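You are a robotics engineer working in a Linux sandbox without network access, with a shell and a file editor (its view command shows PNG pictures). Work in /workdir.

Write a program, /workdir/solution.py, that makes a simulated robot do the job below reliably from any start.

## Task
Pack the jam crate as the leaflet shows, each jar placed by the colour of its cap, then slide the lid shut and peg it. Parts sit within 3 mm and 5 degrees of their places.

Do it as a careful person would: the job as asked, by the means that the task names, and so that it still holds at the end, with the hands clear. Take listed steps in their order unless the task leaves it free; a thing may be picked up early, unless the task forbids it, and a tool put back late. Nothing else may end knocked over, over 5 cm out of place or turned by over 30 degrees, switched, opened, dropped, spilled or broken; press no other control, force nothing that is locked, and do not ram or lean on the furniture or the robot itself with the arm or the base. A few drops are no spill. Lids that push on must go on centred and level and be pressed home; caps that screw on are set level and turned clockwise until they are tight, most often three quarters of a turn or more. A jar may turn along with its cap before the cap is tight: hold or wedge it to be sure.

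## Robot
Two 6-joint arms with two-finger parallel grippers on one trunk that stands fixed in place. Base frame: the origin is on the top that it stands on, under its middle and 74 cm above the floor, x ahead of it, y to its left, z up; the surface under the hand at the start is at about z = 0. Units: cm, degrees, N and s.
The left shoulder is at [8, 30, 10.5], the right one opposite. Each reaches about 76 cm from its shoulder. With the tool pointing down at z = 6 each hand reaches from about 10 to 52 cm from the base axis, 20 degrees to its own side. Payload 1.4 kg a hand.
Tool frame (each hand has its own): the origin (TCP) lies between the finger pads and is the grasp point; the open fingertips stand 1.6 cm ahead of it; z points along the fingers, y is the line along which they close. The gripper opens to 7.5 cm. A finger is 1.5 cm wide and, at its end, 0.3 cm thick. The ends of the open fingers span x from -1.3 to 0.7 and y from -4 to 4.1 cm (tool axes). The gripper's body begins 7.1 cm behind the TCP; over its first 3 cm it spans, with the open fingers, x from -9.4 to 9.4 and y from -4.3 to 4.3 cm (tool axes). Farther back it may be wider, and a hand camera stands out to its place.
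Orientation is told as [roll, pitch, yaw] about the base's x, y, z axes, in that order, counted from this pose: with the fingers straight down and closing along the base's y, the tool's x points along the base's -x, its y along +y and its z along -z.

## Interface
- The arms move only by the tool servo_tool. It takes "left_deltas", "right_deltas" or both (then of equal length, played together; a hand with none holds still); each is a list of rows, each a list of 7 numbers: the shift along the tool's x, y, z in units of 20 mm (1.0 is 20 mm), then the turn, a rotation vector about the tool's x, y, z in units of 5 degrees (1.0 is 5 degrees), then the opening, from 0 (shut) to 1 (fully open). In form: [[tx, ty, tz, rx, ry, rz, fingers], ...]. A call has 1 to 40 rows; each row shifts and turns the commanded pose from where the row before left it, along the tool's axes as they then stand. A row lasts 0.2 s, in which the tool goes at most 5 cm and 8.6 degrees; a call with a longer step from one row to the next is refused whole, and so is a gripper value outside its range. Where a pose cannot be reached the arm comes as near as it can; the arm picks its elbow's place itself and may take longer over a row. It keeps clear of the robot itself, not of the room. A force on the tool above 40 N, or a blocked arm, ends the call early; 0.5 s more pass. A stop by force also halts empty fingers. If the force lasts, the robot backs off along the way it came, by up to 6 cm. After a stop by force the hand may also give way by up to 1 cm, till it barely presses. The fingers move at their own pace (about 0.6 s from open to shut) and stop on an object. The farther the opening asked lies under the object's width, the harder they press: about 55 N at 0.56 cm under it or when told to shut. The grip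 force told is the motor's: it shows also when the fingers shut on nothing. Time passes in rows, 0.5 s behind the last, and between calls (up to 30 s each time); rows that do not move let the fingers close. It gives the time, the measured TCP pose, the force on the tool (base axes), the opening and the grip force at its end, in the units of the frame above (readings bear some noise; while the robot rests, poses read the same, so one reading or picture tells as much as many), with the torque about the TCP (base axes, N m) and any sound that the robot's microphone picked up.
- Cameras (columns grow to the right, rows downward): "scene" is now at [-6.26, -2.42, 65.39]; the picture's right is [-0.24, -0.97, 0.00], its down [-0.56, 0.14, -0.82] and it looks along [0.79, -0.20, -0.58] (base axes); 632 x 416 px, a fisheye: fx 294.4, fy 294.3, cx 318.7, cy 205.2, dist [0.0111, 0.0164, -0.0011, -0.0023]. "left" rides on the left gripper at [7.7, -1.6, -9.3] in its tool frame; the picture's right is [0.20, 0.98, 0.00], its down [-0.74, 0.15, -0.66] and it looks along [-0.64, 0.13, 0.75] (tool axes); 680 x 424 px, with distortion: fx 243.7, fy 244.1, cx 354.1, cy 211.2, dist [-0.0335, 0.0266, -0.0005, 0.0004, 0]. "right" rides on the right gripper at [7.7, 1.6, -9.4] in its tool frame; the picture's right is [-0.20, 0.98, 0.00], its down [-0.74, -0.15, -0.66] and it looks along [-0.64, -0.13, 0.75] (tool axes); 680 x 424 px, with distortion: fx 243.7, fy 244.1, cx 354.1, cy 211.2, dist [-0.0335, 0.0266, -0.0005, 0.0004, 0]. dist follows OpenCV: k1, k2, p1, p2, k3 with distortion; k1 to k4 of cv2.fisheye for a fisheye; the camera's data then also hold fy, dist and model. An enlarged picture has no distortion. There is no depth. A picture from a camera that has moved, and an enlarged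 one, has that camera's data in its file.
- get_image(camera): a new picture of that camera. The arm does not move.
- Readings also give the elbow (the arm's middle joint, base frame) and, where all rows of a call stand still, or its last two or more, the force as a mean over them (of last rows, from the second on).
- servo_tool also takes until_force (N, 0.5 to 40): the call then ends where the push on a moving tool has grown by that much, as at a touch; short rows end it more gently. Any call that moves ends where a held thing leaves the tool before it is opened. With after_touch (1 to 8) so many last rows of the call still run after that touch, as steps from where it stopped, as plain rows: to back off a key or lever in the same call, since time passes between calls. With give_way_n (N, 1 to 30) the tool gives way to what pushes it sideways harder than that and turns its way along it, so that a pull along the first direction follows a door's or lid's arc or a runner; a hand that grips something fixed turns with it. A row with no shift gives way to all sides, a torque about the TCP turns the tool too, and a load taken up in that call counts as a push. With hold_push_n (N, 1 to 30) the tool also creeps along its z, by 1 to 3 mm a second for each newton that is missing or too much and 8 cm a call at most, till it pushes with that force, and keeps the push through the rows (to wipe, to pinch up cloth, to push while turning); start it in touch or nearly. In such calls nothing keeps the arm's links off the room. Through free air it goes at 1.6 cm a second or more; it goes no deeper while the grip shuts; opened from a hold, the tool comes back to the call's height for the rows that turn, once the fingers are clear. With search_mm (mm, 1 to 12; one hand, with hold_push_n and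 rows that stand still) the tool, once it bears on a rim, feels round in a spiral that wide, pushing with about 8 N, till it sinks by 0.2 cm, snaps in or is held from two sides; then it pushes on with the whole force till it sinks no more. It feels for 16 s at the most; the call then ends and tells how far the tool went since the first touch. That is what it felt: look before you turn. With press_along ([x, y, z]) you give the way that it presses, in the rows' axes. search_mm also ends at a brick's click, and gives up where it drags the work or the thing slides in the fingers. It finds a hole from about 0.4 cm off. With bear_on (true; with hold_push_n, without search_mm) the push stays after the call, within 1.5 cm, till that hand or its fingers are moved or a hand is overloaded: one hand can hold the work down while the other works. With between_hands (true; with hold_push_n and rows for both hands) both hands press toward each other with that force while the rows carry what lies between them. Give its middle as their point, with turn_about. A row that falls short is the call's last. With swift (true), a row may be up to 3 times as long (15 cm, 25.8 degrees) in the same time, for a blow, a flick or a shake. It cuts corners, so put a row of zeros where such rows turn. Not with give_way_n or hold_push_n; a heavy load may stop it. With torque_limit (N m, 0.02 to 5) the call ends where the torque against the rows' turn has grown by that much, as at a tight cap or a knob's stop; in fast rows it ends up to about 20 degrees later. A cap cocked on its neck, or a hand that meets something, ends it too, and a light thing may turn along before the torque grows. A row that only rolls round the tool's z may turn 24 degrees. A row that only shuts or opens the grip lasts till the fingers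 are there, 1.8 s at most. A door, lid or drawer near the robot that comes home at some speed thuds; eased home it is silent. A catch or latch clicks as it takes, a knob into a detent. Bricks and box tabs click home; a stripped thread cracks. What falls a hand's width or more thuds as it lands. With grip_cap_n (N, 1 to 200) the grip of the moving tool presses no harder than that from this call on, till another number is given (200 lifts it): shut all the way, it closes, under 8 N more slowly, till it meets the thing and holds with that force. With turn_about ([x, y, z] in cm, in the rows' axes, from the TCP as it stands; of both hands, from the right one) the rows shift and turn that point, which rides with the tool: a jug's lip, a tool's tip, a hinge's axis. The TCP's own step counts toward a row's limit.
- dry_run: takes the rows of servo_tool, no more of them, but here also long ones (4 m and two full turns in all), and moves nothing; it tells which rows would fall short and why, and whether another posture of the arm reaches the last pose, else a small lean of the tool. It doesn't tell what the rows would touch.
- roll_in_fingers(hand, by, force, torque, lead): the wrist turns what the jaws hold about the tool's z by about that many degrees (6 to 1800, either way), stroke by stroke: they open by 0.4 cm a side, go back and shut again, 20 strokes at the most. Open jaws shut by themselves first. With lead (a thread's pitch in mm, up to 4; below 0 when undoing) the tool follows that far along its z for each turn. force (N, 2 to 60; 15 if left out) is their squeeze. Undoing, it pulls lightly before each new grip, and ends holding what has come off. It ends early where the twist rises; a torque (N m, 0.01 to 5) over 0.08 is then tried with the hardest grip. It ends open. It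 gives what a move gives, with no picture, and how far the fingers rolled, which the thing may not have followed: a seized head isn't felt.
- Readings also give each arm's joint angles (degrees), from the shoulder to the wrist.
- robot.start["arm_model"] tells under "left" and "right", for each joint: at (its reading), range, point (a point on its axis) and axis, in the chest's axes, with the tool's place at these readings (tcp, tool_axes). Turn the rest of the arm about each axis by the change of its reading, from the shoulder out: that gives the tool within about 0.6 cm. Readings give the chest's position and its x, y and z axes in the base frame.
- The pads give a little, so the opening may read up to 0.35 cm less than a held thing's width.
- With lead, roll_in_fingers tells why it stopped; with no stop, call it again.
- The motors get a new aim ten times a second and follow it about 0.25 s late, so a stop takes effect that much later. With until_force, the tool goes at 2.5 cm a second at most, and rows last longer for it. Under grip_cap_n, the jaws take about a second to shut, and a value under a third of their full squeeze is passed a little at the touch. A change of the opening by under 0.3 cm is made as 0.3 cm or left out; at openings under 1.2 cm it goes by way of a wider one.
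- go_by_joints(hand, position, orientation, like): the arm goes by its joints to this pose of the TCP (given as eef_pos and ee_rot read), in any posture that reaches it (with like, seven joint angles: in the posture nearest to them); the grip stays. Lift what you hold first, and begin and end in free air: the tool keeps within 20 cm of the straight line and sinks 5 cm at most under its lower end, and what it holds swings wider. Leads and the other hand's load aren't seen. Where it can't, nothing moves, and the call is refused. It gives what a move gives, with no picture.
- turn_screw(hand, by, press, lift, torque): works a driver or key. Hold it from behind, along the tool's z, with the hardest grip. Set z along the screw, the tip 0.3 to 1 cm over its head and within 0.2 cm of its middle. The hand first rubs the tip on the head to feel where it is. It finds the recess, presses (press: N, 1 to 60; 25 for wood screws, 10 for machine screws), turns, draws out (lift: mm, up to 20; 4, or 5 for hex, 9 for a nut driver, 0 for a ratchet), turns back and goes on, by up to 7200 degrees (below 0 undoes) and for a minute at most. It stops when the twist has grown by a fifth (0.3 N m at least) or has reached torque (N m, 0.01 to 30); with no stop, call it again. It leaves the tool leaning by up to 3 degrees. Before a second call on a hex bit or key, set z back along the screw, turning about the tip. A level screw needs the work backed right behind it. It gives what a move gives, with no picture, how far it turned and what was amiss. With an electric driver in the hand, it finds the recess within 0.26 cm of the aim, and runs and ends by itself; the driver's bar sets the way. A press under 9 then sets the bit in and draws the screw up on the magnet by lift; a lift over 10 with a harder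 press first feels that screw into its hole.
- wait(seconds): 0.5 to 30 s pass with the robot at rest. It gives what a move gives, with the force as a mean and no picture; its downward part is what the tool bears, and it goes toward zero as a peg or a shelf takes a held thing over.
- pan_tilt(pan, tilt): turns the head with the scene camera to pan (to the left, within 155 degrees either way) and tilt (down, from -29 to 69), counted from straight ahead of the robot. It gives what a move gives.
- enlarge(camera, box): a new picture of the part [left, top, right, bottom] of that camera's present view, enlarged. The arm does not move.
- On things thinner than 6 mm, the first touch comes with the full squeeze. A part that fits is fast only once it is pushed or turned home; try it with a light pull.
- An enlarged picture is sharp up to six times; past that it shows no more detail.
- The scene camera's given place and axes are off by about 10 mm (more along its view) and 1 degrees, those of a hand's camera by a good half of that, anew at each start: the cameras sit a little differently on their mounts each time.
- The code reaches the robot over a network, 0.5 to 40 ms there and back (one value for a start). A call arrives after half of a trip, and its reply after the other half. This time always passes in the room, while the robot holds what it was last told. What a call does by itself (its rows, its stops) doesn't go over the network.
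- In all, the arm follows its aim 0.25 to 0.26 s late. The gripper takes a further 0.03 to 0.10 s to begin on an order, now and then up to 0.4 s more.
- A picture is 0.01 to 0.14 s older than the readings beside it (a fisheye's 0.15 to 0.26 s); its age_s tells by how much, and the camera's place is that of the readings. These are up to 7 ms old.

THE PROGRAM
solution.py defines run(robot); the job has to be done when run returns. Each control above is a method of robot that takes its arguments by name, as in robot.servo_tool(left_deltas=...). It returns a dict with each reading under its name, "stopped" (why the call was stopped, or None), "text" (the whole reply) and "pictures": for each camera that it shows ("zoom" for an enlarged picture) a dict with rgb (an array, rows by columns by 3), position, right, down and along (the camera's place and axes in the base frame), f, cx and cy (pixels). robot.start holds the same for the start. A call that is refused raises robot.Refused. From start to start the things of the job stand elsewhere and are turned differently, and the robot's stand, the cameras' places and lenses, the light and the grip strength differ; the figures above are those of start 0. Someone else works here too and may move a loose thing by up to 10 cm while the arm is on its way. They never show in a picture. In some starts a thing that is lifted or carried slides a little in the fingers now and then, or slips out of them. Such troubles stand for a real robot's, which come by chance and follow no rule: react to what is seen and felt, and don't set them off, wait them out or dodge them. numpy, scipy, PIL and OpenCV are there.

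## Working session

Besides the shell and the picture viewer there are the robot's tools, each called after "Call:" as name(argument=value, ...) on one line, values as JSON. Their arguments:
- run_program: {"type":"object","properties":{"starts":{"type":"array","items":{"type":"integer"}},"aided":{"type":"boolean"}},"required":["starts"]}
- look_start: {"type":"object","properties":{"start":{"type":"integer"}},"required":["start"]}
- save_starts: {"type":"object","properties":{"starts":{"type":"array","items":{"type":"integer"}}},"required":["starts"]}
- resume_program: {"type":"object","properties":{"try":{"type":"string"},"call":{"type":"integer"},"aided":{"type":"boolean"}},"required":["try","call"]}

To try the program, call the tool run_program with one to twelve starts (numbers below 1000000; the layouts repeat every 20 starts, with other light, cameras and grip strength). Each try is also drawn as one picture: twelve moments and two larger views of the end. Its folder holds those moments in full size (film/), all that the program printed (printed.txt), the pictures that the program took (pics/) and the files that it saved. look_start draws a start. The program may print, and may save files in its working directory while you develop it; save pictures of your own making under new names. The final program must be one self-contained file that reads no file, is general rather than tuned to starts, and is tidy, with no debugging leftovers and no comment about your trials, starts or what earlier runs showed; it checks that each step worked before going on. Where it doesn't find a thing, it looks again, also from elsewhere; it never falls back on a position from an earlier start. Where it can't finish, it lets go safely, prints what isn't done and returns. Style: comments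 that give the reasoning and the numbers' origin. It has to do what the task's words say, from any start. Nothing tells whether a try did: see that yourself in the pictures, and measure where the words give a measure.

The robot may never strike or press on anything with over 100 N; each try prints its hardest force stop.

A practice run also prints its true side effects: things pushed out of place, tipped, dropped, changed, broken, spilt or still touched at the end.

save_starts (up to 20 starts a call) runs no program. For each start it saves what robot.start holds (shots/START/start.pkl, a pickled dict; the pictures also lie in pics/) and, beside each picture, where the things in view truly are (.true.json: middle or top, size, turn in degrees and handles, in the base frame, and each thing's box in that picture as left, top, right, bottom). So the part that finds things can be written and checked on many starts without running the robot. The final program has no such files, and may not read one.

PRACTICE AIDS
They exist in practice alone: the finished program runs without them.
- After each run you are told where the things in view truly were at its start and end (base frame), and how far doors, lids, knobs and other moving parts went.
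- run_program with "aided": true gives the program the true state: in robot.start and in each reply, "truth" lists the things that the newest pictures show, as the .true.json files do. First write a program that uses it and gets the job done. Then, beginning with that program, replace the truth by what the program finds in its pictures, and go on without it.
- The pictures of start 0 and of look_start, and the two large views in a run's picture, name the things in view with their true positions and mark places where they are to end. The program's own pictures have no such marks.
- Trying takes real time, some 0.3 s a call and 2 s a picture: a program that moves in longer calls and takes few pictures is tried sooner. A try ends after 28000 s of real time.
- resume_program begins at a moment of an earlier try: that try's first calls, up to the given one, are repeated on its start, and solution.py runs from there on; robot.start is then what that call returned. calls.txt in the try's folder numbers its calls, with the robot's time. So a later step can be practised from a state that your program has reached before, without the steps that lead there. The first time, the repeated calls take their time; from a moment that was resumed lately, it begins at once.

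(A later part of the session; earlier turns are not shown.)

```bash
cd /workdir && cat src/a_geom.py src/b_vision.py src/c_kin.py
```

```text
import cv2
import numpy as np
from scipy.optimize import linear_sum_assignment
from scipy.spatial import ConvexHull
from scipy.spatial.transform import Rotation

# ---------------------------------------------------------------- poses
# A pose is a 4 x 4 matrix; lengths are in cm and angles in degrees throughout.


def pose(position=(0, 0, 0), rotation=None):
    T = np.eye(4)
    T[:3, 3] = position
    if rotation is not None:
        T[:3, :3] = rotation
    return T


def turn(vector):
    """The rotation matrix of a rotation vector."""
    return cv2.Rodrigues(np.radians(np.asarray(vector, float)))[0]


def turn_of(rotation):
    return np.degrees(Rotation.from_matrix(rotation[:3, :3]).as_rotvec())


def nudge(six):
    """The pose of a shift (first three numbers) and a rotation vector (last three)."""
    return pose(six[:3], turn(six[3:6]))


def six_of(T):
    return np.r_[T[:3, 3], turn_of(T)]


def flat(x, y, z=0.0, yaw=0.0):
    return pose((x, y, z), turn((0, 0, yaw)))


def inverse(T):
    return pose(-T[:3, :3].T @ T[:3, 3], T[:3, :3].T)


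def carry(T, points):
    return np.asarray(points, float) @ T[:3, :3].T + T[:3, 3]


def yaw_of(T):
    return float(np.degrees(np.arctan2(T[1, 0], T[0, 0])))


def wrap(angle, period=360.0):
    return (angle + period / 2) % period - period / 2


def length(vector):
    return float(np.linalg.norm(vector))


# ---------------------------------------------------------------- pictures and edge fitting


class Picture:
    """One picture with its lens and the camera's pose as the robot tells it."""

    def __init__(self, data):
        self.rgb = np.ascontiguousarray(data["rgb"][:, :, :3])
        axes = np.array([data["right"], data["down"], data["along"]], float).T
        self.told = pose(data["position"], Rotation.from_matrix(axes).as_matrix())
        self.focus = np.array([data["f"], data.get("fy", data["f"])], float)
        self.centre = np.array([data["cx"], data["cy"]], float)
        self.fisheye = data.get("model") == "fisheye"
        self.dist = np.r_[np.array(data.get("dist", []), float), np.zeros(5)][:5]
        self.size = np.array(self.rgb.shape[1::-1])
        # Logarithms make an edge in the shade count as much as one in the light.
        self.tone = np.log(cv2.GaussianBlur(self.rgb.astype(np.float32), (0, 0), 0.7) + 20.0)
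        self.distances = None

    def pixels(self, points):
        """Where points, given in the camera's axes, show."""
        z = np.maximum(points[..., 2], 1e-3)
        x, y = points[..., 0] / z, points[..., 1] / z
        r2 = x * x + y * y
        k = self.dist
        if self.fisheye:
            r = np.sqrt(r2) + 1e-9
            a = np.arctan(r)
            gain = a * (1 + k[0] * a**2 + k[1] * a**4 + k[2] * a**6 + k[3] * a**8) / r
            bent = np.stack([x * gain, y * gain], -1)
        else:
            near = np.minimum(r2, 4.0)
            gain = 1 + k[0] * near + k[1] * near**2 + k[4] * near**3
            bent = np.stack([x * gain + 2 * k[2] * x * y + k[3] * (r2 + 2 * x * x),
                             y * gain + 2 * k[3] * x * y + k[2] * (r2 + 2 * y * y)], -1)
        return bent * self.focus + self.centre

    def rays(self, pixels):
        lens = np.array([[self.focus[0], 0, self.centre[0]], [0, self.focus[1], self.centre[1]], [0, 0, 1]])
        pixels = np.asarray(pixels, float).reshape(-1, 1, 2)
        if self.fisheye:
            plain = cv2.fisheye.undistortPoints(pixels, lens, self.dist[:4])
        else:
            plain = cv2.undistortPoints(pixels, lens, self.dist)
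        return np.c_[plain.reshape(-1, 2), np.ones(len(pixels))]

    def shows(self, pixels, margin=3):
        return np.all((pixels > margin) & (pixels < self.size - 1 - margin), axis=-1)

    def sample(self, pixels, layer=None):
        layer = self.tone if layer is None else layer
        grid = pixels.astype(np.float32).reshape(pixels.shape[0], -1, 2)
        values = cv2.remap(layer, grid, None, cv2.INTER_LINEAR, borderMode=cv2.BORDER_REPLICATE)
        return values.reshape(pixels.shape[:-1] + layer.shape[2:])


def hull(corners):
    """A convex solid as the planes of its faces: rows [normal, offset], below 0 inside."""
    return np.unique(ConvexHull(np.asarray(corners, float)).equations.round(5), axis=0)


class Shape:
    """A rigid thing: lines that show as edges, and convex solids that hide what lies behind them.

    drums are upright cylinders (radius, foot, top) about the z axis, whose flanks show as edges too.
    """

    def __init__(self, lines, solids=(), drums=()):
        self.lines = [np.array(line, float) for line in lines]
        self.solids = [np.array(corners, float) for corners in solids]
        self.drums = list(drums)
        faces = [hull(corners) for corners in self.solids]
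        most = max([len(f) for f in faces], default=1)
        self.faces = np.array([np.resize(f, (most, 4)) for f in faces]).reshape(-1, most, 4)
        self.corners = np.vstack(self.solids)
        self.dots = self.dotted(self.lines)

    @staticmethod
    def dotted(lines):
        """Points 0.4 mm apart along the lines, with their directions and the number of their line."""
        dots = []
        for number, line in enumerate(lines):
            for a, b in zip(line, line[1:]):
                count = max(1, int(length(b - a) / 0.04))
                points = a + np.outer((np.arange(count) + 0.5) / count, b - a)
                dots.append(np.c_[points, np.tile([*(b - a) / length(b - a), number], (count, 1))])
        return np.vstack(dots) if dots else np.zeros((0, 7))

    def flanks(self, eye):
        lines = []
        for radius, foot, top in self.drums:
            if length(eye[:2]) > 1.05 * radius:
                for sign in (1, -1):
                    angle = np.arctan2(eye[1], eye[0]) + sign * np.arccos(radius / length(eye[:2]))
                    lines.append(np.array([(radius * np.cos(angle), radius * np.sin(angle), z) for z in (foot, top)]))
        return self.dotted(lines) + [0, 0, 0, 0, 0, 0, len(self.lines)]

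    def hides(self, eye, points, margin):
        """Which points lie behind the solids, grown by margin, as seen from eye."""
        if len(self.faces) == 0 or len(points) == 0:
            return np.zeros(len(points), bool)
        room = margin - self.faces[..., 3] - self.faces[..., :3] @ eye
        rate = np.tensordot(points - eye, self.faces[..., :3], (1, 2)) + 1e-12
        meet = room / rate
        enter, leave = np.where(rate < 0, meet, -np.inf).max(-1), np.where(rate > 0, meet, np.inf).min(-1)
        return ((enter < leave) & (enter < 1) & (leave > 0)).any(1)

    def samples(self, picture, T, spacing, screens=()):
        """Points about spacing px apart on the edges that show, with their directions and line numbers.

        screens are other things that may stand in front, as (shape, pose in the camera, margin).
        """
        eye = inverse(T)[:3, 3]
        dots = np.vstack([self.dots, self.flanks(eye)])
        seen = carry(T, dots[:, :3])
        pixels = picture.pixels(seen)
        step = np.linalg.norm(np.diff(pixels, axis=0, prepend=pixels[:1]), axis=1)
        step[np.diff(dots[:, 6], prepend=-1) != 0] = 0
        cell = np.cumsum(np.minimum(step, spacing)) // spacing
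        keep = (np.diff(cell, prepend=0) > 0) & (seen[:, 2] > 1.5) & picture.shows(pixels)
        keep[keep] = ~self.hides(eye, dots[keep, :3], -0.02)
        for shape, S, margin in screens:
            back = inverse(S)
            keep[keep] = ~shape.hides(back[:3, 3], carry(back, seen[keep]), margin)
        return dots[keep, :3], dots[keep, 3:6], dots[keep, 6].astype(int)


def outline(picture, T, points, directions):
    """The pixels of edge points and the edges' unit normals there."""
    pixels = picture.pixels(carry(T, points))
    along = picture.pixels(carry(T, points + 0.02 * directions)) - pixels
    along /= np.linalg.norm(along, axis=-1, keepdims=True) + 1e-9
    return pixels, np.stack([-along[..., 1], along[..., 0]], -1)


def crossings(picture, pixels, normals, reach):
    """The edges met within reach px along each normal: their offsets and strengths (0 where none)."""
    steps = np.arange(-np.ceil(reach) - 2, np.ceil(reach) + 2.1, 0.5)
    along = np.stack([normals[:, 1], -normals[:, 0]], -1)
    line = pixels[:, None] + steps[None, :, None] * normals[:, None]
    # Five lines side by side average out the grain and weaken edges that run another way.
    profile = sum(picture.sample(line + side * along[:, None]) for side in (-3, -1.5, 0, 1.5, 3)) / 5
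    slope = np.sqrt(((profile[:, 2:] - profile[:, :-2]) ** 2).mean(-1))
    before, here, after = slope[:, :-2], slope[:, 1:-1], slope[:, 2:]
    peak = (here > before) & (here >= after) & (here > FAINT_EDGE) & picture.shows(line[:, 2:-2], 1)
    offsets = steps[2:-2] + 0.25 * (before - after) / np.minimum(before - 2 * here + after, -1e-9) * peak
    return offsets, here * peak


FAINT_EDGE = 0.012  # change of log brightness per px: about twice the cameras' grain after averaging
CLEAR_EDGE = 0.05


class Sight:
    """One shape in one picture; place(x) gives its pose in the camera for the unknowns x."""

    def __init__(self, picture, shape, place, screens=None, spacing=5.0):
        self.picture, self.shape, self.place, self.spacing = picture, shape, place, spacing
        self.screens = screens or (lambda x: ())

    def samples(self, x, spacing=None):
        return self.shape.samples(self.picture, self.place(x), spacing or self.spacing, self.screens(x))


def refine(sights, x, spread, reaches=(8, 5, 3, 2), mean=None):
    """Pull the shapes' edges onto the pictures' edges. spread is the covariance of x about mean.

    Returns x, its covariance, and for each sight the share of its edge points that found an edge
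    and how many there were.
    """
    x = np.array(x, float)
    mean = np.zeros(len(x)) if mean is None else mean
    prior = np.linalg.inv(spread)
    stiffness, support = prior, []
    for reach in reaches:
        found, support = [], []
        for sight in sights:
            points, directions, number = sight.samples(x)
            if len(points) == 0:
                support.append((0.0, 0))
                continue
            pixels, normals = outline(sight.picture, sight.place(x), points, directions)
            slopes = np.stack([((sight.picture.pixels(carry(sight.place(x + 1e-3 * e), points)) - pixels)
                                * normals).sum(1) / 1e-3 for e in np.eye(len(x))], 1)
            offsets, strengths = crossings(sight.picture, pixels, normals, reach)
            # The points of one edge share its error (bevel, shadow), so long edges are weighted down.
            weight = 1 / np.sqrt(1 + np.bincount(number)[number] / 4)
            found.append((slopes, offsets, np.minimum(strengths / CLEAR_EDGE, 1.5), weight))
            support.append(len(found) - 1)
        move = np.zeros(len(x))
        hits = []
        for width in (0.6 * reach, 0.45 * reach, 0.35 * reach, 0.35 * reach):
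            stiffness, pull, hits = prior.copy(), prior @ (mean - x), []
            for slopes, offsets, strengths, weight in found:
                off = offsets - (slopes @ move)[:, None]
                liking = strengths * np.exp(-0.5 * (off / width) ** 2)
                best = liking.argmax(1)
                rows = np.arange(len(best))
                trust = weight * np.minimum(liking[rows, best], 1) / max(0.5, 0.5 * width) ** 2
                stiffness += slopes.T @ (slopes * trust[:, None])
                pull += slopes.T @ (trust * offsets[rows, best])
                hits.append((float(np.minimum(2 * liking[rows, best], 1).mean()), len(best)))
            move = np.linalg.solve(stiffness, pull)
        x += move
        support = [s if isinstance(s, tuple) else hits[s] for s in support]
    return x, np.linalg.inv(stiffness), support


def edge_distances(picture):
    """For each of 12 edge directions, how many px it is to the nearest such edge."""
    if picture.distances is None:
        dx = cv2.Sobel(picture.tone, cv2.CV_32F, 1, 0, scale=1 / 8)
        dy = cv2.Sobel(picture.tone, cv2.CV_32F, 0, 1, scale=1 / 8)
        strongest = (dx * dx + dy * dy).argmax(-1)[..., None]
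        dx, dy = (cv2.GaussianBlur(np.take_along_axis(d, strongest, -1)[..., 0], (0, 0), 0.7) for d in (dx, dy))
        lines = cv2.Canny((dx * 2000).astype(np.int16), (dy * 2000).astype(np.int16),
                          2000 * 1.3 * FAINT_EDGE, 2000 * 2.5 * FAINT_EDGE, L2gradient=True) > 0
        angle = np.degrees(np.arctan2(dy, dx))
        picture.distances = np.stack([
            cv2.distanceTransform((~(lines & (np.abs(wrap(angle - 15 * k, 180)) < 14))).astype(np.uint8),
                                  cv2.DIST_L2, 3) for k in range(12)])
    return picture.distances


def nearness(picture, points, normals, width):
    """How well edge points (camera axes, guesses by points) lie on edges of their direction, from 0 to 1."""
    way = np.round(np.degrees(np.arctan2(normals[:, 1], normals[:, 0])) / 15).astype(int) % 12
    pixels = picture.pixels(points)
    at = np.clip(pixels + 0.5, 0, picture.size - 1).astype(int)
    near = 1 / (1 + (edge_distances(picture)[way, at[..., 1], at[..., 0]] / width) ** 2)
    return np.where(picture.shows(pixels), near, 0.3).mean(-1)


def search(sight, spread, tries=3000, keep=6, mean=None, seed=0):
    """Find a shape whose place is known only roughly: sift random guesses, then refine the best few."""
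    random = np.random.default_rng(seed)
    mean = np.zeros(len(spread)) if mean is None else mean
    root = np.linalg.cholesky(spread)
    picture = sight.picture
    points, directions, _ = sight.samples(mean, 6)
    if len(points) < 8:
        return mean, spread, (0.0, 0)
    thin = slice(None, None, 1 + len(points) // 130)
    points, directions = points[thin], directions[thin]
    # The pose is linear enough in the unknowns to shift the points by their slopes.
    middle = carry(sight.place(mean), points)
    slopes = np.stack([(carry(sight.place(mean + 1e-2 * e), points) - middle) / 1e-2 for e in root.T])
    _, normals = outline(picture, sight.place(mean), points, directions)
    base = picture.pixels(middle)
    wobble = np.sqrt(sum((((picture.pixels(middle + 0.1 * s) - base) * normals).sum(1) / 0.1) ** 2 for s in slopes))
    wobble = max(float(np.median(wobble)), 2.0)

    def scores(guesses, width):
        return nearness(picture, middle + np.tensordot(guesses, slopes, 1), normals, width) - 0.002 * (guesses**2).sum(1)

    guesses = 1.2 * random.standard_normal((tries, len(mean)))
    width = max(wobble / 3, 2.0)
    guesses = guesses[np.argsort(-scores(guesses, width))[:60]]
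    for stride in (0.5, 0.4, 0.3, 0.22, 0.16, 0.12, 0.09, 0.06, 0.04):
        width = max(0.6 * stride * wobble, 1.5)
        offspring = guesses[:, None] + stride * random.standard_normal((len(guesses), 40, len(mean))) * \
            random.uniform(0.2, 1, (len(guesses), 40, 1))
        offspring[:, 0] = guesses
        marks = scores(offspring.reshape(-1, len(mean)), width).reshape(len(guesses), -1)
        guesses = offspring[np.arange(len(guesses)), marks.argmax(1)]
        guesses = guesses[np.argsort(-marks.max(1))[:max(keep, int(0.78 * len(guesses)))]]
    results = []
    for guess in guesses[:keep]:
        x, covariance, (support,) = refine([sight], mean + root @ guess, spread, (7, 5, 3, 2), mean)
        oddness = (x - mean) @ np.linalg.solve(spread, x - mean)
        results.append((support[0] * min(1, support[1] / (0.7 * len(points) * thin.step)) - 0.002 * oddness,
                        x, covariance, support))
    return max(results, key=lambda result: result[0])[1:]


# ---------------------------------------------------------------- arm geometry

DOWN = np.diag([-1.0, 1.0, -1.0])  # the tool's axes when it points straight down


def tool_pose(position, heading=0.0, lean=0.0):
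    """The tool pointing down, turned by heading, its fingers swung forward (away from its camera) by lean."""
    return pose(position, turn((0, 0, heading)) @ turn((0, -lean, 0)) @ DOWN)


class Chain:
    """One arm's joints, from robot.start["arm_model"]."""

    def __init__(self, start, side):
        model = start["arm_model"][side]
        self.real = [i for i, axis in enumerate(model["axis"]) if length(axis) > 0.5]
        chest = pose(start["chest position"], np.array(start["chest axes"], float).T)
        self.rest = np.array(model["at"], float)[self.real]
        self.limits = np.array(model["range"], float)[self.real]
        self.points = carry(chest, np.array(model["point"])[self.real])
        axes = np.array(model["axis"], float)[self.real] @ chest[:3, :3].T
        self.axes = axes / np.linalg.norm(axes, axis=1, keepdims=True)
        self.tool = chest @ pose(model["tcp"], Rotation.from_matrix(np.array(model["tool_axes"]).T).as_matrix())
        self.foot = self.points[0, :2]

    def forward(self, angles):
        """The tool's pose, and each joint's axis and a point on it."""
        T, axes, points = np.eye(4), [], []
        for axis, point, change in zip(self.axes, self.points, angles - self.rest):
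            axes.append(T[:3, :3] @ axis)
            points.append(carry(T, point))
            rotation = turn(axis * change)
            T = T @ pose(point - rotation @ point, rotation)
        return T @ self.tool, np.array(axes), np.array(points)

    def solve(self, T, guess=None):
        """Joint angles for a pose, or None. A turn of one degree counts like 0.3 cm."""
        angles = (self.rest if guess is None else guess).copy()
        for _ in range(80):
            now, axes, points = self.forward(angles)
            miss = np.r_[T[:3, 3] - now[:3, 3], 0.3 * turn_of(T @ inverse(now))]
            if length(miss) < 1e-3:
                return angles
            slopes = np.vstack([np.radians(np.cross(axes, now[:3, 3] - points).T), 0.3 * axes.T])
            step = np.linalg.solve(slopes.T @ slopes + 1e-5 * np.eye(6), slopes.T @ miss)
            angles += step * min(1, 20 / np.abs(step).max())
        return None

    def seed(self, T):
        """A first guess at the joint angles for a pose with the tool about down."""
        bearing = self.bearing(T[:3, 3])
        heading = np.degrees(np.arctan2(T[1, 1], T[0, 1])) - 90
        return np.array([bearing, *self.rest[1:5], wrap(bearing - heading)])

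    def room(self, angles):
        """Degrees left to the nearest joint limit."""
        return float(np.minimum(angles - self.limits[:, 0], self.limits[:, 1] - angles).min())

    def bearing(self, point):
        """The direction from the arm's foot to a point."""
        return float(np.degrees(np.arctan2(point[1] - self.foot[1], point[0] - self.foot[0])))
```

```bash
cd /workdir && cat src/d_shapes.py src/e_belief.py
```

```text
# ---------------------------------------------------------------- the things' shapes
# The sizes are measured on the parts. Each thing's origin is the middle of its foot.


def block(x0, x1, y0, y1, z0, z1):
    return [(x, y, z) for x in (x0, x1) for y in (y0, y1) for z in (z0, z1)]


def sides(corners):
    return list(zip(corners, corners[1:] + corners[:1]))


def rectangle(x0, x1, y0, y1, z):
    return [(x0, y0, z), (x1, y0, z), (x1, y1, z), (x0, y1, z)]


def block_edges(x0, x1, y0, y1, z0, z1):
    foot, top = rectangle(x0, x1, y0, y1, z0), rectangle(x0, x1, y0, y1, z1)
    return sides(foot) + sides(top) + list(zip(foot, top))


def ring(radius, z, x=0.0, count=32):
    return [(x + radius * np.cos(a), radius * np.sin(a), z) for a in np.linspace(0, 2 * np.pi, count + 1)]


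def drum(radius, foot, top):
    return ring(radius, foot, count=12) + ring(radius, top, count=12)


# The crate's +x end is the open one: its wall stops at the sill, under the lips that form the lid's groove.
CRATE_X, CRATE_Y, RIM = 10.5, 7.05, 8.97
INNER_X, INNER_Y, FLOOR = 9.1, 6.06, 0.6
SILL, LIP = 7.83, 8.45
GUIDE_TOP = 5.0
PEG_X = 9.8
CELL_X, CELL_Y, NOTCH_X = 6.1, 3.1, 3.05
DIVIDER_TALL, DIVIDER_THICK = 5.2, 0.3
LID_X, LID_Y, LID_THICK, LID_HOLE_X = 9.75, 6.4, 0.5, 9.05
HANDLE = (0.25, 5.25, -0.78, 0.78, LID_THICK, 2.3)
JAR_RADIUS, JAR_TALL, CAP_RADIUS, CAP_FOOT = 2.7, 6.8, 2.5, 5.6
PEG_TALL, PEG_RADIUS, HEAD_RADIUS, HEAD_FOOT = 3.7, 0.4, 0.8, 2.1
TRAY_FLOOR = 0.4


def crate_shape():
    X, Y, x, y = CRATE_X, CRATE_Y, INNER_X, INNER_Y
    lines = sides(rectangle(-X, X, -Y, Y, 0)) + sides(rectangle(-x, x, -y, y, FLOOR)) + [ring(0.45, SILL, PEG_X)]
    lines += [((-X, -Y, RIM), (-X, Y, RIM)), ((-x, -y, RIM), (-x, y, RIM)),
              ((X, -y, SILL), (X, y, SILL)), ((x, -y, SILL), (x, y, SILL))]
    for s in (1, -1):
        lines += [((-X, s * Y, RIM), (X, s * Y, RIM)), ((-x, s * y, RIM), (X, s * y, RIM)),
                  ((X, s * y, RIM), (X, s * Y, RIM)), ((-x, s * y, LIP), (X, s * y, LIP)),
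                  ((-x, s * y, SILL), (x, s * y, SILL))]
        lines += [((end * X, s * Y, 0), (end * X, s * Y, RIM)) for end in (1, -1)]
        lines += [((end * x, s * y, FLOOR), (end * x, s * y, SILL)) for end in (1, -1)]
    return Shape(lines, [block(-X, X, -Y, Y, 0, FLOOR), block(-X, X, y, Y, 0, RIM), block(-X, X, -Y, -y, 0, RIM),
                         block(-X, -x, -Y, Y, 0, RIM), block(x, X, -Y, Y, 0, SILL)])


def divider_shape(half, cuts, cut_foot, cut_top):
    """A plate in the x-z plane with cuts 0.4 wide; its corners are bevelled by 0.35."""
    t, tall, lines = DIVIDER_THICK / 2, DIVIDER_TALL, []
    for y in (t, -t):
        for z in (0, tall):
            open_here = cuts if z in (cut_foot, cut_top) else ()
            stops = [0.35 - half] + [x + s for x in open_here for s in (-0.5, 0.5)] + [half - 0.35]
            lines += [((a, y, z), (b, y, z)) for a, b in zip(stops[::2], stops[1::2])]
        lines += [((x, y, 0.35), (x, y, tall - 0.35)) for x in (half, -half)]
        lines += [((x + s, y, cut_foot + 0.3), (x + s, y, cut_top - 0.3)) for x in cuts for s in (0.2, -0.2)]
    return Shape(lines, [block(-half, half, -t, t, 0, tall)])


def lid_shape():
    """The nose, at -x, is narrowed by 0.4 a side over 0.8."""
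    def edge(z):
        return [(LID_X, LID_Y, z), (0.8 - LID_X, LID_Y, z), (-LID_X, LID_Y - 0.4, z),
                (-LID_X, 0.4 - LID_Y, z), (0.8 - LID_X, -LID_Y, z), (LID_X, -LID_Y, z)]
    return Shape(sides(edge(0)) + sides(edge(LID_THICK)) + block_edges(*HANDLE) + [ring(0.45, LID_THICK, LID_HOLE_X)],
                 [edge(0) + edge(LID_THICK), block(*HANDLE)])


def jar_shape():
    drums = [(JAR_RADIUS, 0.3, 4.6), (CAP_RADIUS, CAP_FOOT, JAR_TALL - 0.1)]
    return Shape([ring(CAP_RADIUS, JAR_TALL - 0.1), ring(2.08, JAR_TALL - 0.03), ring(CAP_RADIUS, CAP_FOOT),
                  ring(JAR_RADIUS, 0.25)],
                 [drum(JAR_RADIUS, 0.2, 4.8), drum(CAP_RADIUS, 4.8, JAR_TALL - 0.1)], drums)


def peg_shape():
    drums = [(PEG_RADIUS, 0.3, HEAD_FOOT), (HEAD_RADIUS, HEAD_FOOT, PEG_TALL - 0.3)]
    return Shape([ring(HEAD_RADIUS, PEG_TALL - 0.3), ring(0.5, PEG_TALL), ring(HEAD_RADIUS, HEAD_FOOT),
                  ring(PEG_RADIUS, 0.1)], [drum(*drums[0]), drum(*drums[1]) + ring(0.5, PEG_TALL, count=12)], drums)


def finger_shape(gap):
    """Both fingers in the tool's frame: wedges, straight on the camera's side and flaring on the far one."""
    lines, solids = [], [block(-9.4, 2.0, -7, 7, -14, -7.1)]
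    for s in (1, -1):
        far = [(x, s * (gap / 2 + 0.045 * (1.6 - z)), z)
               for x, z in ((-0.36, 1.6), (-1.49, 0.6), (-2.55, -0.6), (-3.77, -2.1), (-4.95, -3.5))]
        near = [(0.7 + 0.008 * (1.6 - z), s * (gap / 2 + thick), z)
                for thick, z in ((0.276, 1.6), (0.457, 0.6), (0.648, -0.6), (0.896, -1.5), (1.312, -2.5), (1.8, -3.7))]
        tip = (0.7, s * gap / 2, 1.6)
        lines += list(zip(far, far[1:])) + list(zip(near, near[1:])) + [(tip, far[0]), (tip, near[0])]
        root = [(x, s * (gap / 2 + y), -7.1) for x in (0.8, -8.5) for y in (0.2, 3.2)]
        for part in (near[:4] + far[:4], near[3:] + far[3:] + root):
            solids.append(part + [(x, s * gap / 2, z) for x, _, z in part if x > 0] +
                          [(x, y + 0.25 * s, z) for x, y, z in part if x < 0])
    return Shape(lines, solids)


def tray_shape(x, y, tall):
    """The straight parts of a tray's rim; its corners are rounded over 2 cm."""
    lines = []
    z = tall - 0.1
    for inset in (0, 0.4):
        lines += [((2 - x, s * (y - inset), z), (x - 2, s * (y - inset), z)) for s in (1, -1)]
        lines += [((s * (x - inset), 2 - y, z), (s * (x - inset), y - 2, z)) for s in (1, -1)]
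    return Shape(lines, [block(-x, x, -y, y, 0, TRAY_FLOOR), block(-x, x, y - 0.4, y, 0, tall - 0.1),
                         block(-x, x, -y, 0.4 - y, 0, tall - 0.1), block(x - 0.4, x, -y, y, 0, tall - 0.1),
                         block(-x, 0.4 - x, -y, y, 0, tall - 0.1)])


def joined(pieces):
    """One shape from (shape, pose) pairs."""
    return Shape([carry(T, line) for shape, T in pieces for line in shape.lines],
                 [carry(T, solid) for shape, T in pieces for solid in shape.solids])


# ---------------------------------------------------------------- what the robot believes


class Belief:
    """One Kalman filter over all small errors: those of the cameras, of the arms and of the things' poses.

    The readings are some degrees off, so every picture also serves to calibrate the arm that took it.
    """

    def __init__(self):
        self.x, self.spread = np.zeros(0), np.zeros((0, 0))

    def add(self, sigmas):
        part = len(self.x) + np.arange(len(sigmas))
        self.x, self.spread = np.pad(self.x, (0, len(part))), np.pad(self.spread, (0, len(part)))
        self.fade(part, 0.0, sigmas)
        return part

    def fade(self, part, keep, sigmas):
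        """Forget all but the share keep of what is known about these unknowns."""
        self.x[part] *= keep
        self.spread[part] *= keep
        self.spread[:, part] *= keep
        self.loosen(part, np.sqrt(1 - keep**2) * np.asarray(sigmas, float))

    def loosen(self, part, sigmas):
        self.spread[part, part] += np.square(sigmas)

    def slopes(self, function, parts):
        here = function(self.x)
        slopes = np.zeros((len(here), len(self.x)))
        for i in np.unique(parts):
            x = self.x.copy()
            x[i] += 0.01
            slopes[:, i] = (function(x) - here) / 0.01
        return slopes

    def learn(self, slopes, stiffness, pull):
        """Take in a measurement in information form, which may leave some directions unmeasured."""
        link = self.spread @ slopes.T
        gain = link @ np.linalg.inv(np.eye(len(pull)) + stiffness @ slopes @ link)
        self.x = self.x + gain @ pull
        self.spread = self.spread - gain @ stiffness @ link.T
        self.spread = (self.spread + self.spread.T) / 2

    def assume(self, function, parts, sigmas):
        """Take in that function(x) is zero within sigmas."""
        stiffness = np.diag(1 / np.square(sigmas))
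        self.learn(self.slopes(function, parts), stiffness, -stiffness @ function(self.x))


class Frame:
    """A pose that is known up to a small error and rides on a parent (None: on the table)."""

    def __init__(self, belief, parent=None, rest=None, sigmas=(0,) * 6):
        self.belief, self.parent, self.rest = belief, parent, rest
        self.own = belief.add(sigmas)

    @property
    def parts(self):
        return self.own if self.parent is None else np.r_[self.own, self.parent.parts]

    def pose(self, x=None):
        x = self.belief.x if x is None else x
        T = self.rest @ nudge(x[self.own])
        return T if self.parent is None else self.parent.pose(x) @ T

    def seen_from(self, other, x=None):
        return self.pose(x) if other is None else inverse(other.pose(x)) @ self.pose(x)

    def linked(self, other):
        """The pose as seen from the other frame, and how it changes with the unknowns."""
        T = self.seen_from(other)
        back = inverse(T)
        parts = self.parts if other is None else np.r_[self.parts, other.parts]
        return T, self.belief.slopes(lambda x: six_of(back @ self.seen_from(other, x)), parts)

    def put(self, parent, T, sigmas):
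        self.parent, self.rest = parent, T
        self.belief.fade(self.own, 0.0, sigmas)

    def loosen(self, sigmas):
        self.belief.loosen(self.own, sigmas)

    def respin(self, angle):
        """Turn the frame of a symmetrical thing about its z."""
        spin = flat(0, 0, 0, angle)
        self.rebase(self.parent, self.seen_from(self.parent) @ spin,
                    np.kron(np.eye(2), spin[:3, :3].T) @ self.linked(self.parent)[1])

    def hang_on(self, parent):
        """Ride on another parent from now on, with all that is known so far."""
        self.rebase(parent, *self.linked(parent))

    def rebase(self, parent, rest, slopes):
        change = np.eye(len(self.belief.x))
        change[self.own] = slopes
        self.belief.spread = change @ self.belief.spread @ change.T
        self.belief.x[self.own] = 0
        self.parent, self.rest = parent, rest

    def assume(self, other, miss, sigmas):
        """Take in that miss(pose as seen from other) is zero within sigmas."""
        parts = self.parts if other is None else np.r_[self.parts, other.parts]
        self.belief.assume(lambda x: np.array(miss(self.seen_from(other, x)), float), parts, sigmas)


class Thing(Frame):
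    def __init__(self, belief, name, shape):
        super().__init__(belief)
        self.name, self.shape = name, shape


# Bevels and shading shift the edges that a picture shows by about 0.3 mm, however sharp it is.
FIT_FLOOR = np.diag(np.square([0.03, 0.03, 0.03, 0.12, 0.12, 0.12]))


class Fit:
    """A thing's pose in one picture; accept() hands it to the belief.

    leeway (six sigmas) lets the thing have moved; share tells how much of its outline was found.
    """

    def __init__(self, thing, camera, picture, screens, leeway=(0,) * 6):
        self.thing, self.leeway = thing, leeway
        T, self.slopes = thing.linked(camera)
        self.prior = self.slopes @ thing.belief.spread @ self.slopes.T + np.diag(np.square(leeway)) + FIT_FLOOR
        # An outline that shows half a pixel too wide makes a small thing seem nearer.
        eye = inverse(T)[:3, 3] - thing.shape.corners.mean(0)
        blur = np.r_[eye, 0, 0, 0] * (0.03 + 0.5 * length(eye) / picture.focus[0]) / np.ptp(thing.shape.corners, axis=0).max()
        self.floor = FIT_FLOOR + np.outer(blur, blur)
        sight = Sight(picture, thing.shape, lambda x: T @ nudge(x), lambda x: screens)
        self.shift, self.spread, (self.share, self.count) = search(sight, self.prior)
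        self.oddness = float(self.shift @ np.linalg.solve(self.prior, self.shift))
        self.pose = T @ nudge(self.shift)

    def accept(self):
        self.thing.loosen(self.leeway)
        sharp = np.linalg.inv(self.spread)
        stiffness = sharp - np.linalg.inv(self.prior)
        blunt = np.linalg.inv(np.eye(6) + stiffness @ self.floor)
        self.thing.belief.learn(self.slopes, blunt @ stiffness, blunt @ sharp @ self.shift)
```

```bash
cd /workdir && cat src/f_arm.py src/g_find.py
```

```text
# ---------------------------------------------------------------- moving an arm

FULL_GAP = 7.5


class Trouble(Exception):
    """A step did not work as planned."""


class Arm:
    """One arm. Its poses are true ones, as far as the belief knows the errors of its readings."""

    # The unexplained rest of the arm's error; it is a new one after some 8 cm of travel.
    SLACK = [0.08] * 3 + [0.15] * 3

    def __init__(self, robot, belief, side):
        self.robot, self.belief, self.side = robot, belief, side
        self.chain = Chain(robot.start, side)
        self.base, self.tip = belief.add([0.6] * 3 + [0.5] * 3), belief.add([0.25] * 3 + [0.2] * 3)
        self.offsets, self.sag, self.slack = belief.add([1.7] * 6), belief.add([0.6] * 6), belief.add(self.SLACK)
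        self.parts = np.r_[self.base, self.tip, self.offsets, self.sag, self.slack]
        # Each joint comes to rest at its aim + bias - friction * direction (degrees); both are learnt.
        self.lag = np.array([[0.0, 0.38]] * 6)
        self.lag_spread = np.array([np.diag([0.3, 0.15]) ** 2] * 6)
        self.angles, self.opening, self.held = None, 1.0, None
        self.read(robot.start)
        self.aim, self.aim_known = self.reading, False
        self.mount = inverse(self.reading) @ Picture(robot.start["pictures"][side]).told
        self.camera = Frame(belief, self, self.mount, [0.35, 0.4, 0.75, 0.2, 0.2, 0.3])
        self.fingers = Thing(belief, "fingers", None)
        self.fingers.put(self, np.eye(4), (0,) * 6)

    def read(self, reply):
        side = self.side
        turned = Rotation.from_euler("xyz", reply[side + "_ee_rot"], degrees=True).as_matrix()
        self.gap = reply[side + "_finger_gap"]
        self.force = np.array(reply[side + "_force"], float)
        reading = pose(reply[side + "_eef_pos"], turned @ DOWN)
        guess = np.array(reply[side + "_joint angles"], float)[self.chain.real]
        if self.angles is not None:
            way = six_of(inverse(self.reading) @ reading)
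            self.belief.fade(self.slack, np.exp(-length(way[:3]) / 8 - length(way[3:]) / 30), self.SLACK)
        angles = self.chain.solve(reading, guess)
        self.reading, self.angles = reading, guess if angles is None else angles

    def pose_at(self, angles, x):
        """The true pose at these readings: the joints are off by constants and bend under the hand's weight."""
        T, axes, points = self.chain.forward(angles)
        lever = carry(T, (-3, 0, -14)) - points
        load = (axes[:, 1] * lever[:, 0] - axes[:, 0] * lever[:, 1]) / 10
        bent = self.chain.forward(angles + x[self.offsets] + x[self.sag] * load)[0]
        return nudge(x[self.base]) @ bent @ nudge(x[self.tip] + x[self.slack])

    def pose(self, x=None):
        return self.pose_at(self.angles, self.belief.x if x is None else x)

    def angles_for(self, T, guess=None):
        """The readings at which the tool truly has pose T, or None."""
        angles = self.chain.solve(T, self.chain.seed(T) if guess is None else guess)
        for _ in range(3):
            if angles is None:
                return None
            wanted = self.chain.forward(angles)[0] @ inverse(self.pose_at(angles, self.belief.x)) @ T
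            angles = self.chain.solve(wanted, angles)
        return angles

    def room(self, *poses):
        """The least room on the way through these poses, in degrees to a joint limit; below 0 if out of reach.

        The hand and its camera also have to stay clear of the head's pole and of the arm's own foot.
        """
        angles, least = None, 90.0
        for T in poses:
            angles = self.angles_for(T, angles)
            if angles is None or self.chain.room(angles) < 0:
                return -90.0
            camera = carry(T, (8.5, 0, -9.3))[:2]
            gap = min(length(camera) - 5.5, length(camera - self.chain.foot) - 7, length(T[:2, 3] - self.chain.foot) - 13)
            least = min(least, self.chain.room(angles), 10 * gap)
        return least

    def eased(self, T, pivot=None, radius=0.0):
        """Pose T, tipped outward about pivot as far as the wrist needs it high up, and raised
        so that nothing within radius of the pivot dips."""
        pivot = T[:3, 3] if pivot is None else pivot
        bearing = np.radians(self.chain.bearing(T[:3, 3]))
        for tilt in range(0, 36, 2):
            tipped = turn(tilt * np.array([np.sin(bearing), -np.cos(bearing), 0]))
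            W = pose(pivot + [0, 0, radius * np.sin(np.radians(tilt))], tipped) @ pose(-pivot) @ T
            if self.room(W) > 2.5:
                return W
        raise Trouble(f"the {self.side} arm does not reach {T[:3, 3].round(1)}")

    def look(self):
        self.fingers.shape = finger_shape(self.gap)
        return Picture(self.robot.get_image(camera=self.side)["pictures"][self.side])

    def play(self, aims, **options):
        """Send the aims as rows. A call that ends early leaves the true aim unknown."""
        for first in range(0, len(aims), 40):
            rows = []
            for T in aims[first:first + 40]:
                step = six_of(inverse(self.aim) @ T)
                rows.append([*map(float, step[:3] / 2), *map(float, step[3:] / 5), self.opening])
                self.aim = T
            reply = self.robot.servo_tool(**{self.side + "_deltas": rows}, **options)
            self.read(reply)
            if reply["stopped"] or "out of reach" in reply["text"]:
                self.aim, self.aim_known = self.reading, False
                raise Trouble(f"the {self.side} arm stopped: {reply['stopped'] or 'out of reach'}")

    def pin_aim(self):
        """In free air: set the aim outright, since rows only add to it."""
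        if not self.aim_known:
            turned = Rotation.from_matrix(self.reading[:3, :3] @ DOWN).as_euler("xyz", degrees=True)
            self.aim, self.aim_known = self.reading, True
            self.read(self.robot.go_by_joints(hand=self.side, position=self.reading[:3, 3].tolist(),
                                              orientation=turned.tolist()))

    def follow(self, path, learn=False):
        """Pass through rows of joint angles, each joint aimed ahead by its friction."""
        aims, ways, last = [], np.zeros(6), self.angles
        for angles in path:
            # A joint that has under 0.12 degrees to go is better left sticking where it is.
            moves = np.abs(angles - last) > 0.12
            ways, last = np.where(moves, np.sign(angles - last), ways), np.where(moves, angles, last)
            aimed = np.clip(angles - self.lag[:, 0] + self.lag[:, 1] * ways, *(self.chain.limits + [0.3, -0.3]).T)
            aims += between(aims[-1] if aims else self.aim, self.chain.forward(aimed)[0], 4.8, 8.3)
        travel = np.abs(path[-1] - self.angles)
        self.play(aims)
        if learn and self.aim_known:
            self.learn_lag(self.angles - aimed, ways, travel)

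    def learn_lag(self, lags, ways, travel):
        for j in range(6):
            self.lag_spread[j, 0, 0] += 0.03**2 + (0.004 * min(travel.max(), 30)) ** 2
            slope = np.array([1.0, -ways[j]])
            miss = lags[j] - slope @ self.lag[j]
            if travel[j] > 0.8 and abs(miss) < 1.5:
                gain = self.lag_spread[j] @ slope / (slope @ self.lag_spread[j] @ slope + 0.17**2)
                self.lag[j] += gain * miss
                self.lag_spread[j] -= np.outer(gain, slope @ self.lag_spread[j])

    def path_to(self, poses, angles=None):
        path, angles = [], self.angles if angles is None else angles
        for T in poses:
            angles = self.angles_for(T, angles)
            if angles is None or self.chain.room(angles) < -1.0:
                raise Trouble(f"the {self.side} arm does not reach {T[:3, 3].round(1)}")
            path.append(angles)
        return path

    def go(self, *poses, pace=1.5, learn=True):
        """Move along straight lines, pace cm a row."""
        stops = [self.pose(), *poses]
        self.follow(self.path_to([T for a, b in zip(stops, stops[1:]) for T in between(a, b, pace, 3 * pace)]), learn)

    def settle(self, T, tolerance, radius=3.0):
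        """Try for a pose till it is met within tolerance; the joints stick and jump by about 1 mm."""
        for _ in range(4):
            miss = six_of(inverse(self.pose()) @ T)
            if length(np.r_[miss[:3], radius * np.radians(miss[3:]) / 2]) < tolerance:
                return
            self.go(T)

    def swing(self, T, pace=3.0):
        """Move far in free air. Going by the joints stays within their limits, which a straight line may not."""
        self.pin_aim()
        goal = self.angles_for(T)
        if goal is None or self.chain.room(goal) < -1.0:
            raise Trouble(f"the {self.side} arm does not reach {T[:3, 3].round(1)}")
        poses = [self.chain.forward(self.angles + share * (goal - self.angles))[0] for share in np.linspace(0, 1, 6)]
        count = 1 + sum(len(between(a, b, pace / 5, pace / 2.2)) for a, b in zip(poses, poses[1:])) * 3 // 10
        shares = (1 - np.cos(np.linspace(0, np.pi, count + 1)[1:])) / 2
        self.follow([self.angles + share * (goal - self.angles) for share in shares], learn=True)

    def set_gap(self, gap, **options):
        self.opening = float(np.clip(gap / FULL_GAP, 0, 1))
        self.play([self.aim], **options)


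def between(A, B, stride, swing):
    """Poses on the straight way from A to B, at most stride cm and swing degrees apart."""
    shift, spin = B[:3, 3] - A[:3, 3], turn_of(inverse(A) @ B)
    count = max(1, int(np.ceil(max(length(shift) / stride, length(spin) / swing))))
    return [pose(A[:3, 3] + shift * k / count, A[:3, :3] @ turn(spin * k / count)) for k in range(1, count + 1)]


# ---------------------------------------------------------------- finding things from the head


class Head:
    def __init__(self, robot, belief):
        self.robot = robot
        self.camera = Frame(belief, None, np.eye(4), [0.7, 0.7, 1.2, 0.7, 0.7, 0.7])
        self.wide = None

    def turn_to(self, pan, tilt):
        self.robot.pan_tilt(pan=pan, tilt=tilt)
        self.robot.wait(seconds=0.5)
        self.wide = Picture(self.robot.get_image(camera="scene")["pictures"]["scene"])

    def look(self, centre, radius):
        """An enlarged picture of all that stands within radius of a place on the table."""
        around = np.array(ring(radius, 0) + ring(0.8 * radius, 9)) + [centre[0], centre[1], 0]
        pixels = self.wide.pixels(carry(inverse(self.wide.told), around))
        half = min(np.ptp(pixels, axis=0).max(), self.wide.size.min() - 2) / 2
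        middle = np.clip((pixels.min(0) + pixels.max(0)) / 2, half, self.wide.size - 1 - half)
        box = [int(v) for v in (*(middle - half), *(middle + half))]
        picture = Picture(self.robot.enlarge(camera="scene", box=box)["pictures"]["zoom"])
        self.camera.rest = picture.told
        return picture


def sweep(picture, camera, shape, z, area, yaws, count):
    """The likeliest upright poses of a shape in an area (x from, to, y from, to), best first."""
    back, found = inverse(camera), []
    # Within a tile of 12 cm the same edges stay in view; steps of 0.6 cm are about 3 px.
    steps = np.arange(-6, 6.1, 0.6)
    shifts = np.array([(x, y, 0) for x in steps for y in steps])
    middles = [np.linspace(low + 6, high - 6, max(1, int(np.ceil((high - low) / 12))))
               for low, high in (area[:2], area[2:])]
    for x in middles[0]:
        for y in middles[1]:
            for yaw in yaws:
                T = back @ flat(x, y, z, yaw)
                points, directions, _ = shape.samples(picture, T, 3)
                if len(points) < 12:
                    continue
                thin = slice(None, None, 1 + len(points) // 110)
                _, normals = outline(picture, T, points[thin], directions[thin])
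                marks = nearness(picture, carry(T, points[thin]) + (shifts @ back[:3, :3].T)[:, None], normals, 2.5)
                grid = marks.reshape(len(steps), -1).astype(np.float32)
                peaks = np.flatnonzero((grid == cv2.dilate(grid, np.ones((3, 3)))).ravel())
                found += [(marks[i], x + shifts[i, 0], y + shifts[i, 1], yaw) for i in peaks[np.argsort(-marks[peaks])[:6]]]
    best = []
    for _, x, y, yaw in sorted(found, reverse=True):
        if all(np.hypot(x - a, y - b) > 1.5 or abs(wrap(yaw - c)) > 12 for a, b, c in best):
            best.append((x, y, yaw))
            if len(best) == count:
                break
    return [flat(x, y, z, yaw) for x, y, yaw in best]


def colour_at(picture, points):
    """Hue, saturation and brightness of the more vivid half of these points (glints are pale)."""
    rgb = picture.sample(picture.pixels(points)[None], picture.rgb)
    hsv = cv2.cvtColor(rgb.astype(np.float32) / 255, cv2.COLOR_RGB2HSV)[0]
    vivid = np.median(rgb[0, hsv[:, 1] >= np.median(hsv[:, 1])], axis=0)
    return cv2.cvtColor(vivid[None, None].astype(np.float32) / 255, cv2.COLOR_RGB2HSV)[0, 0]
```

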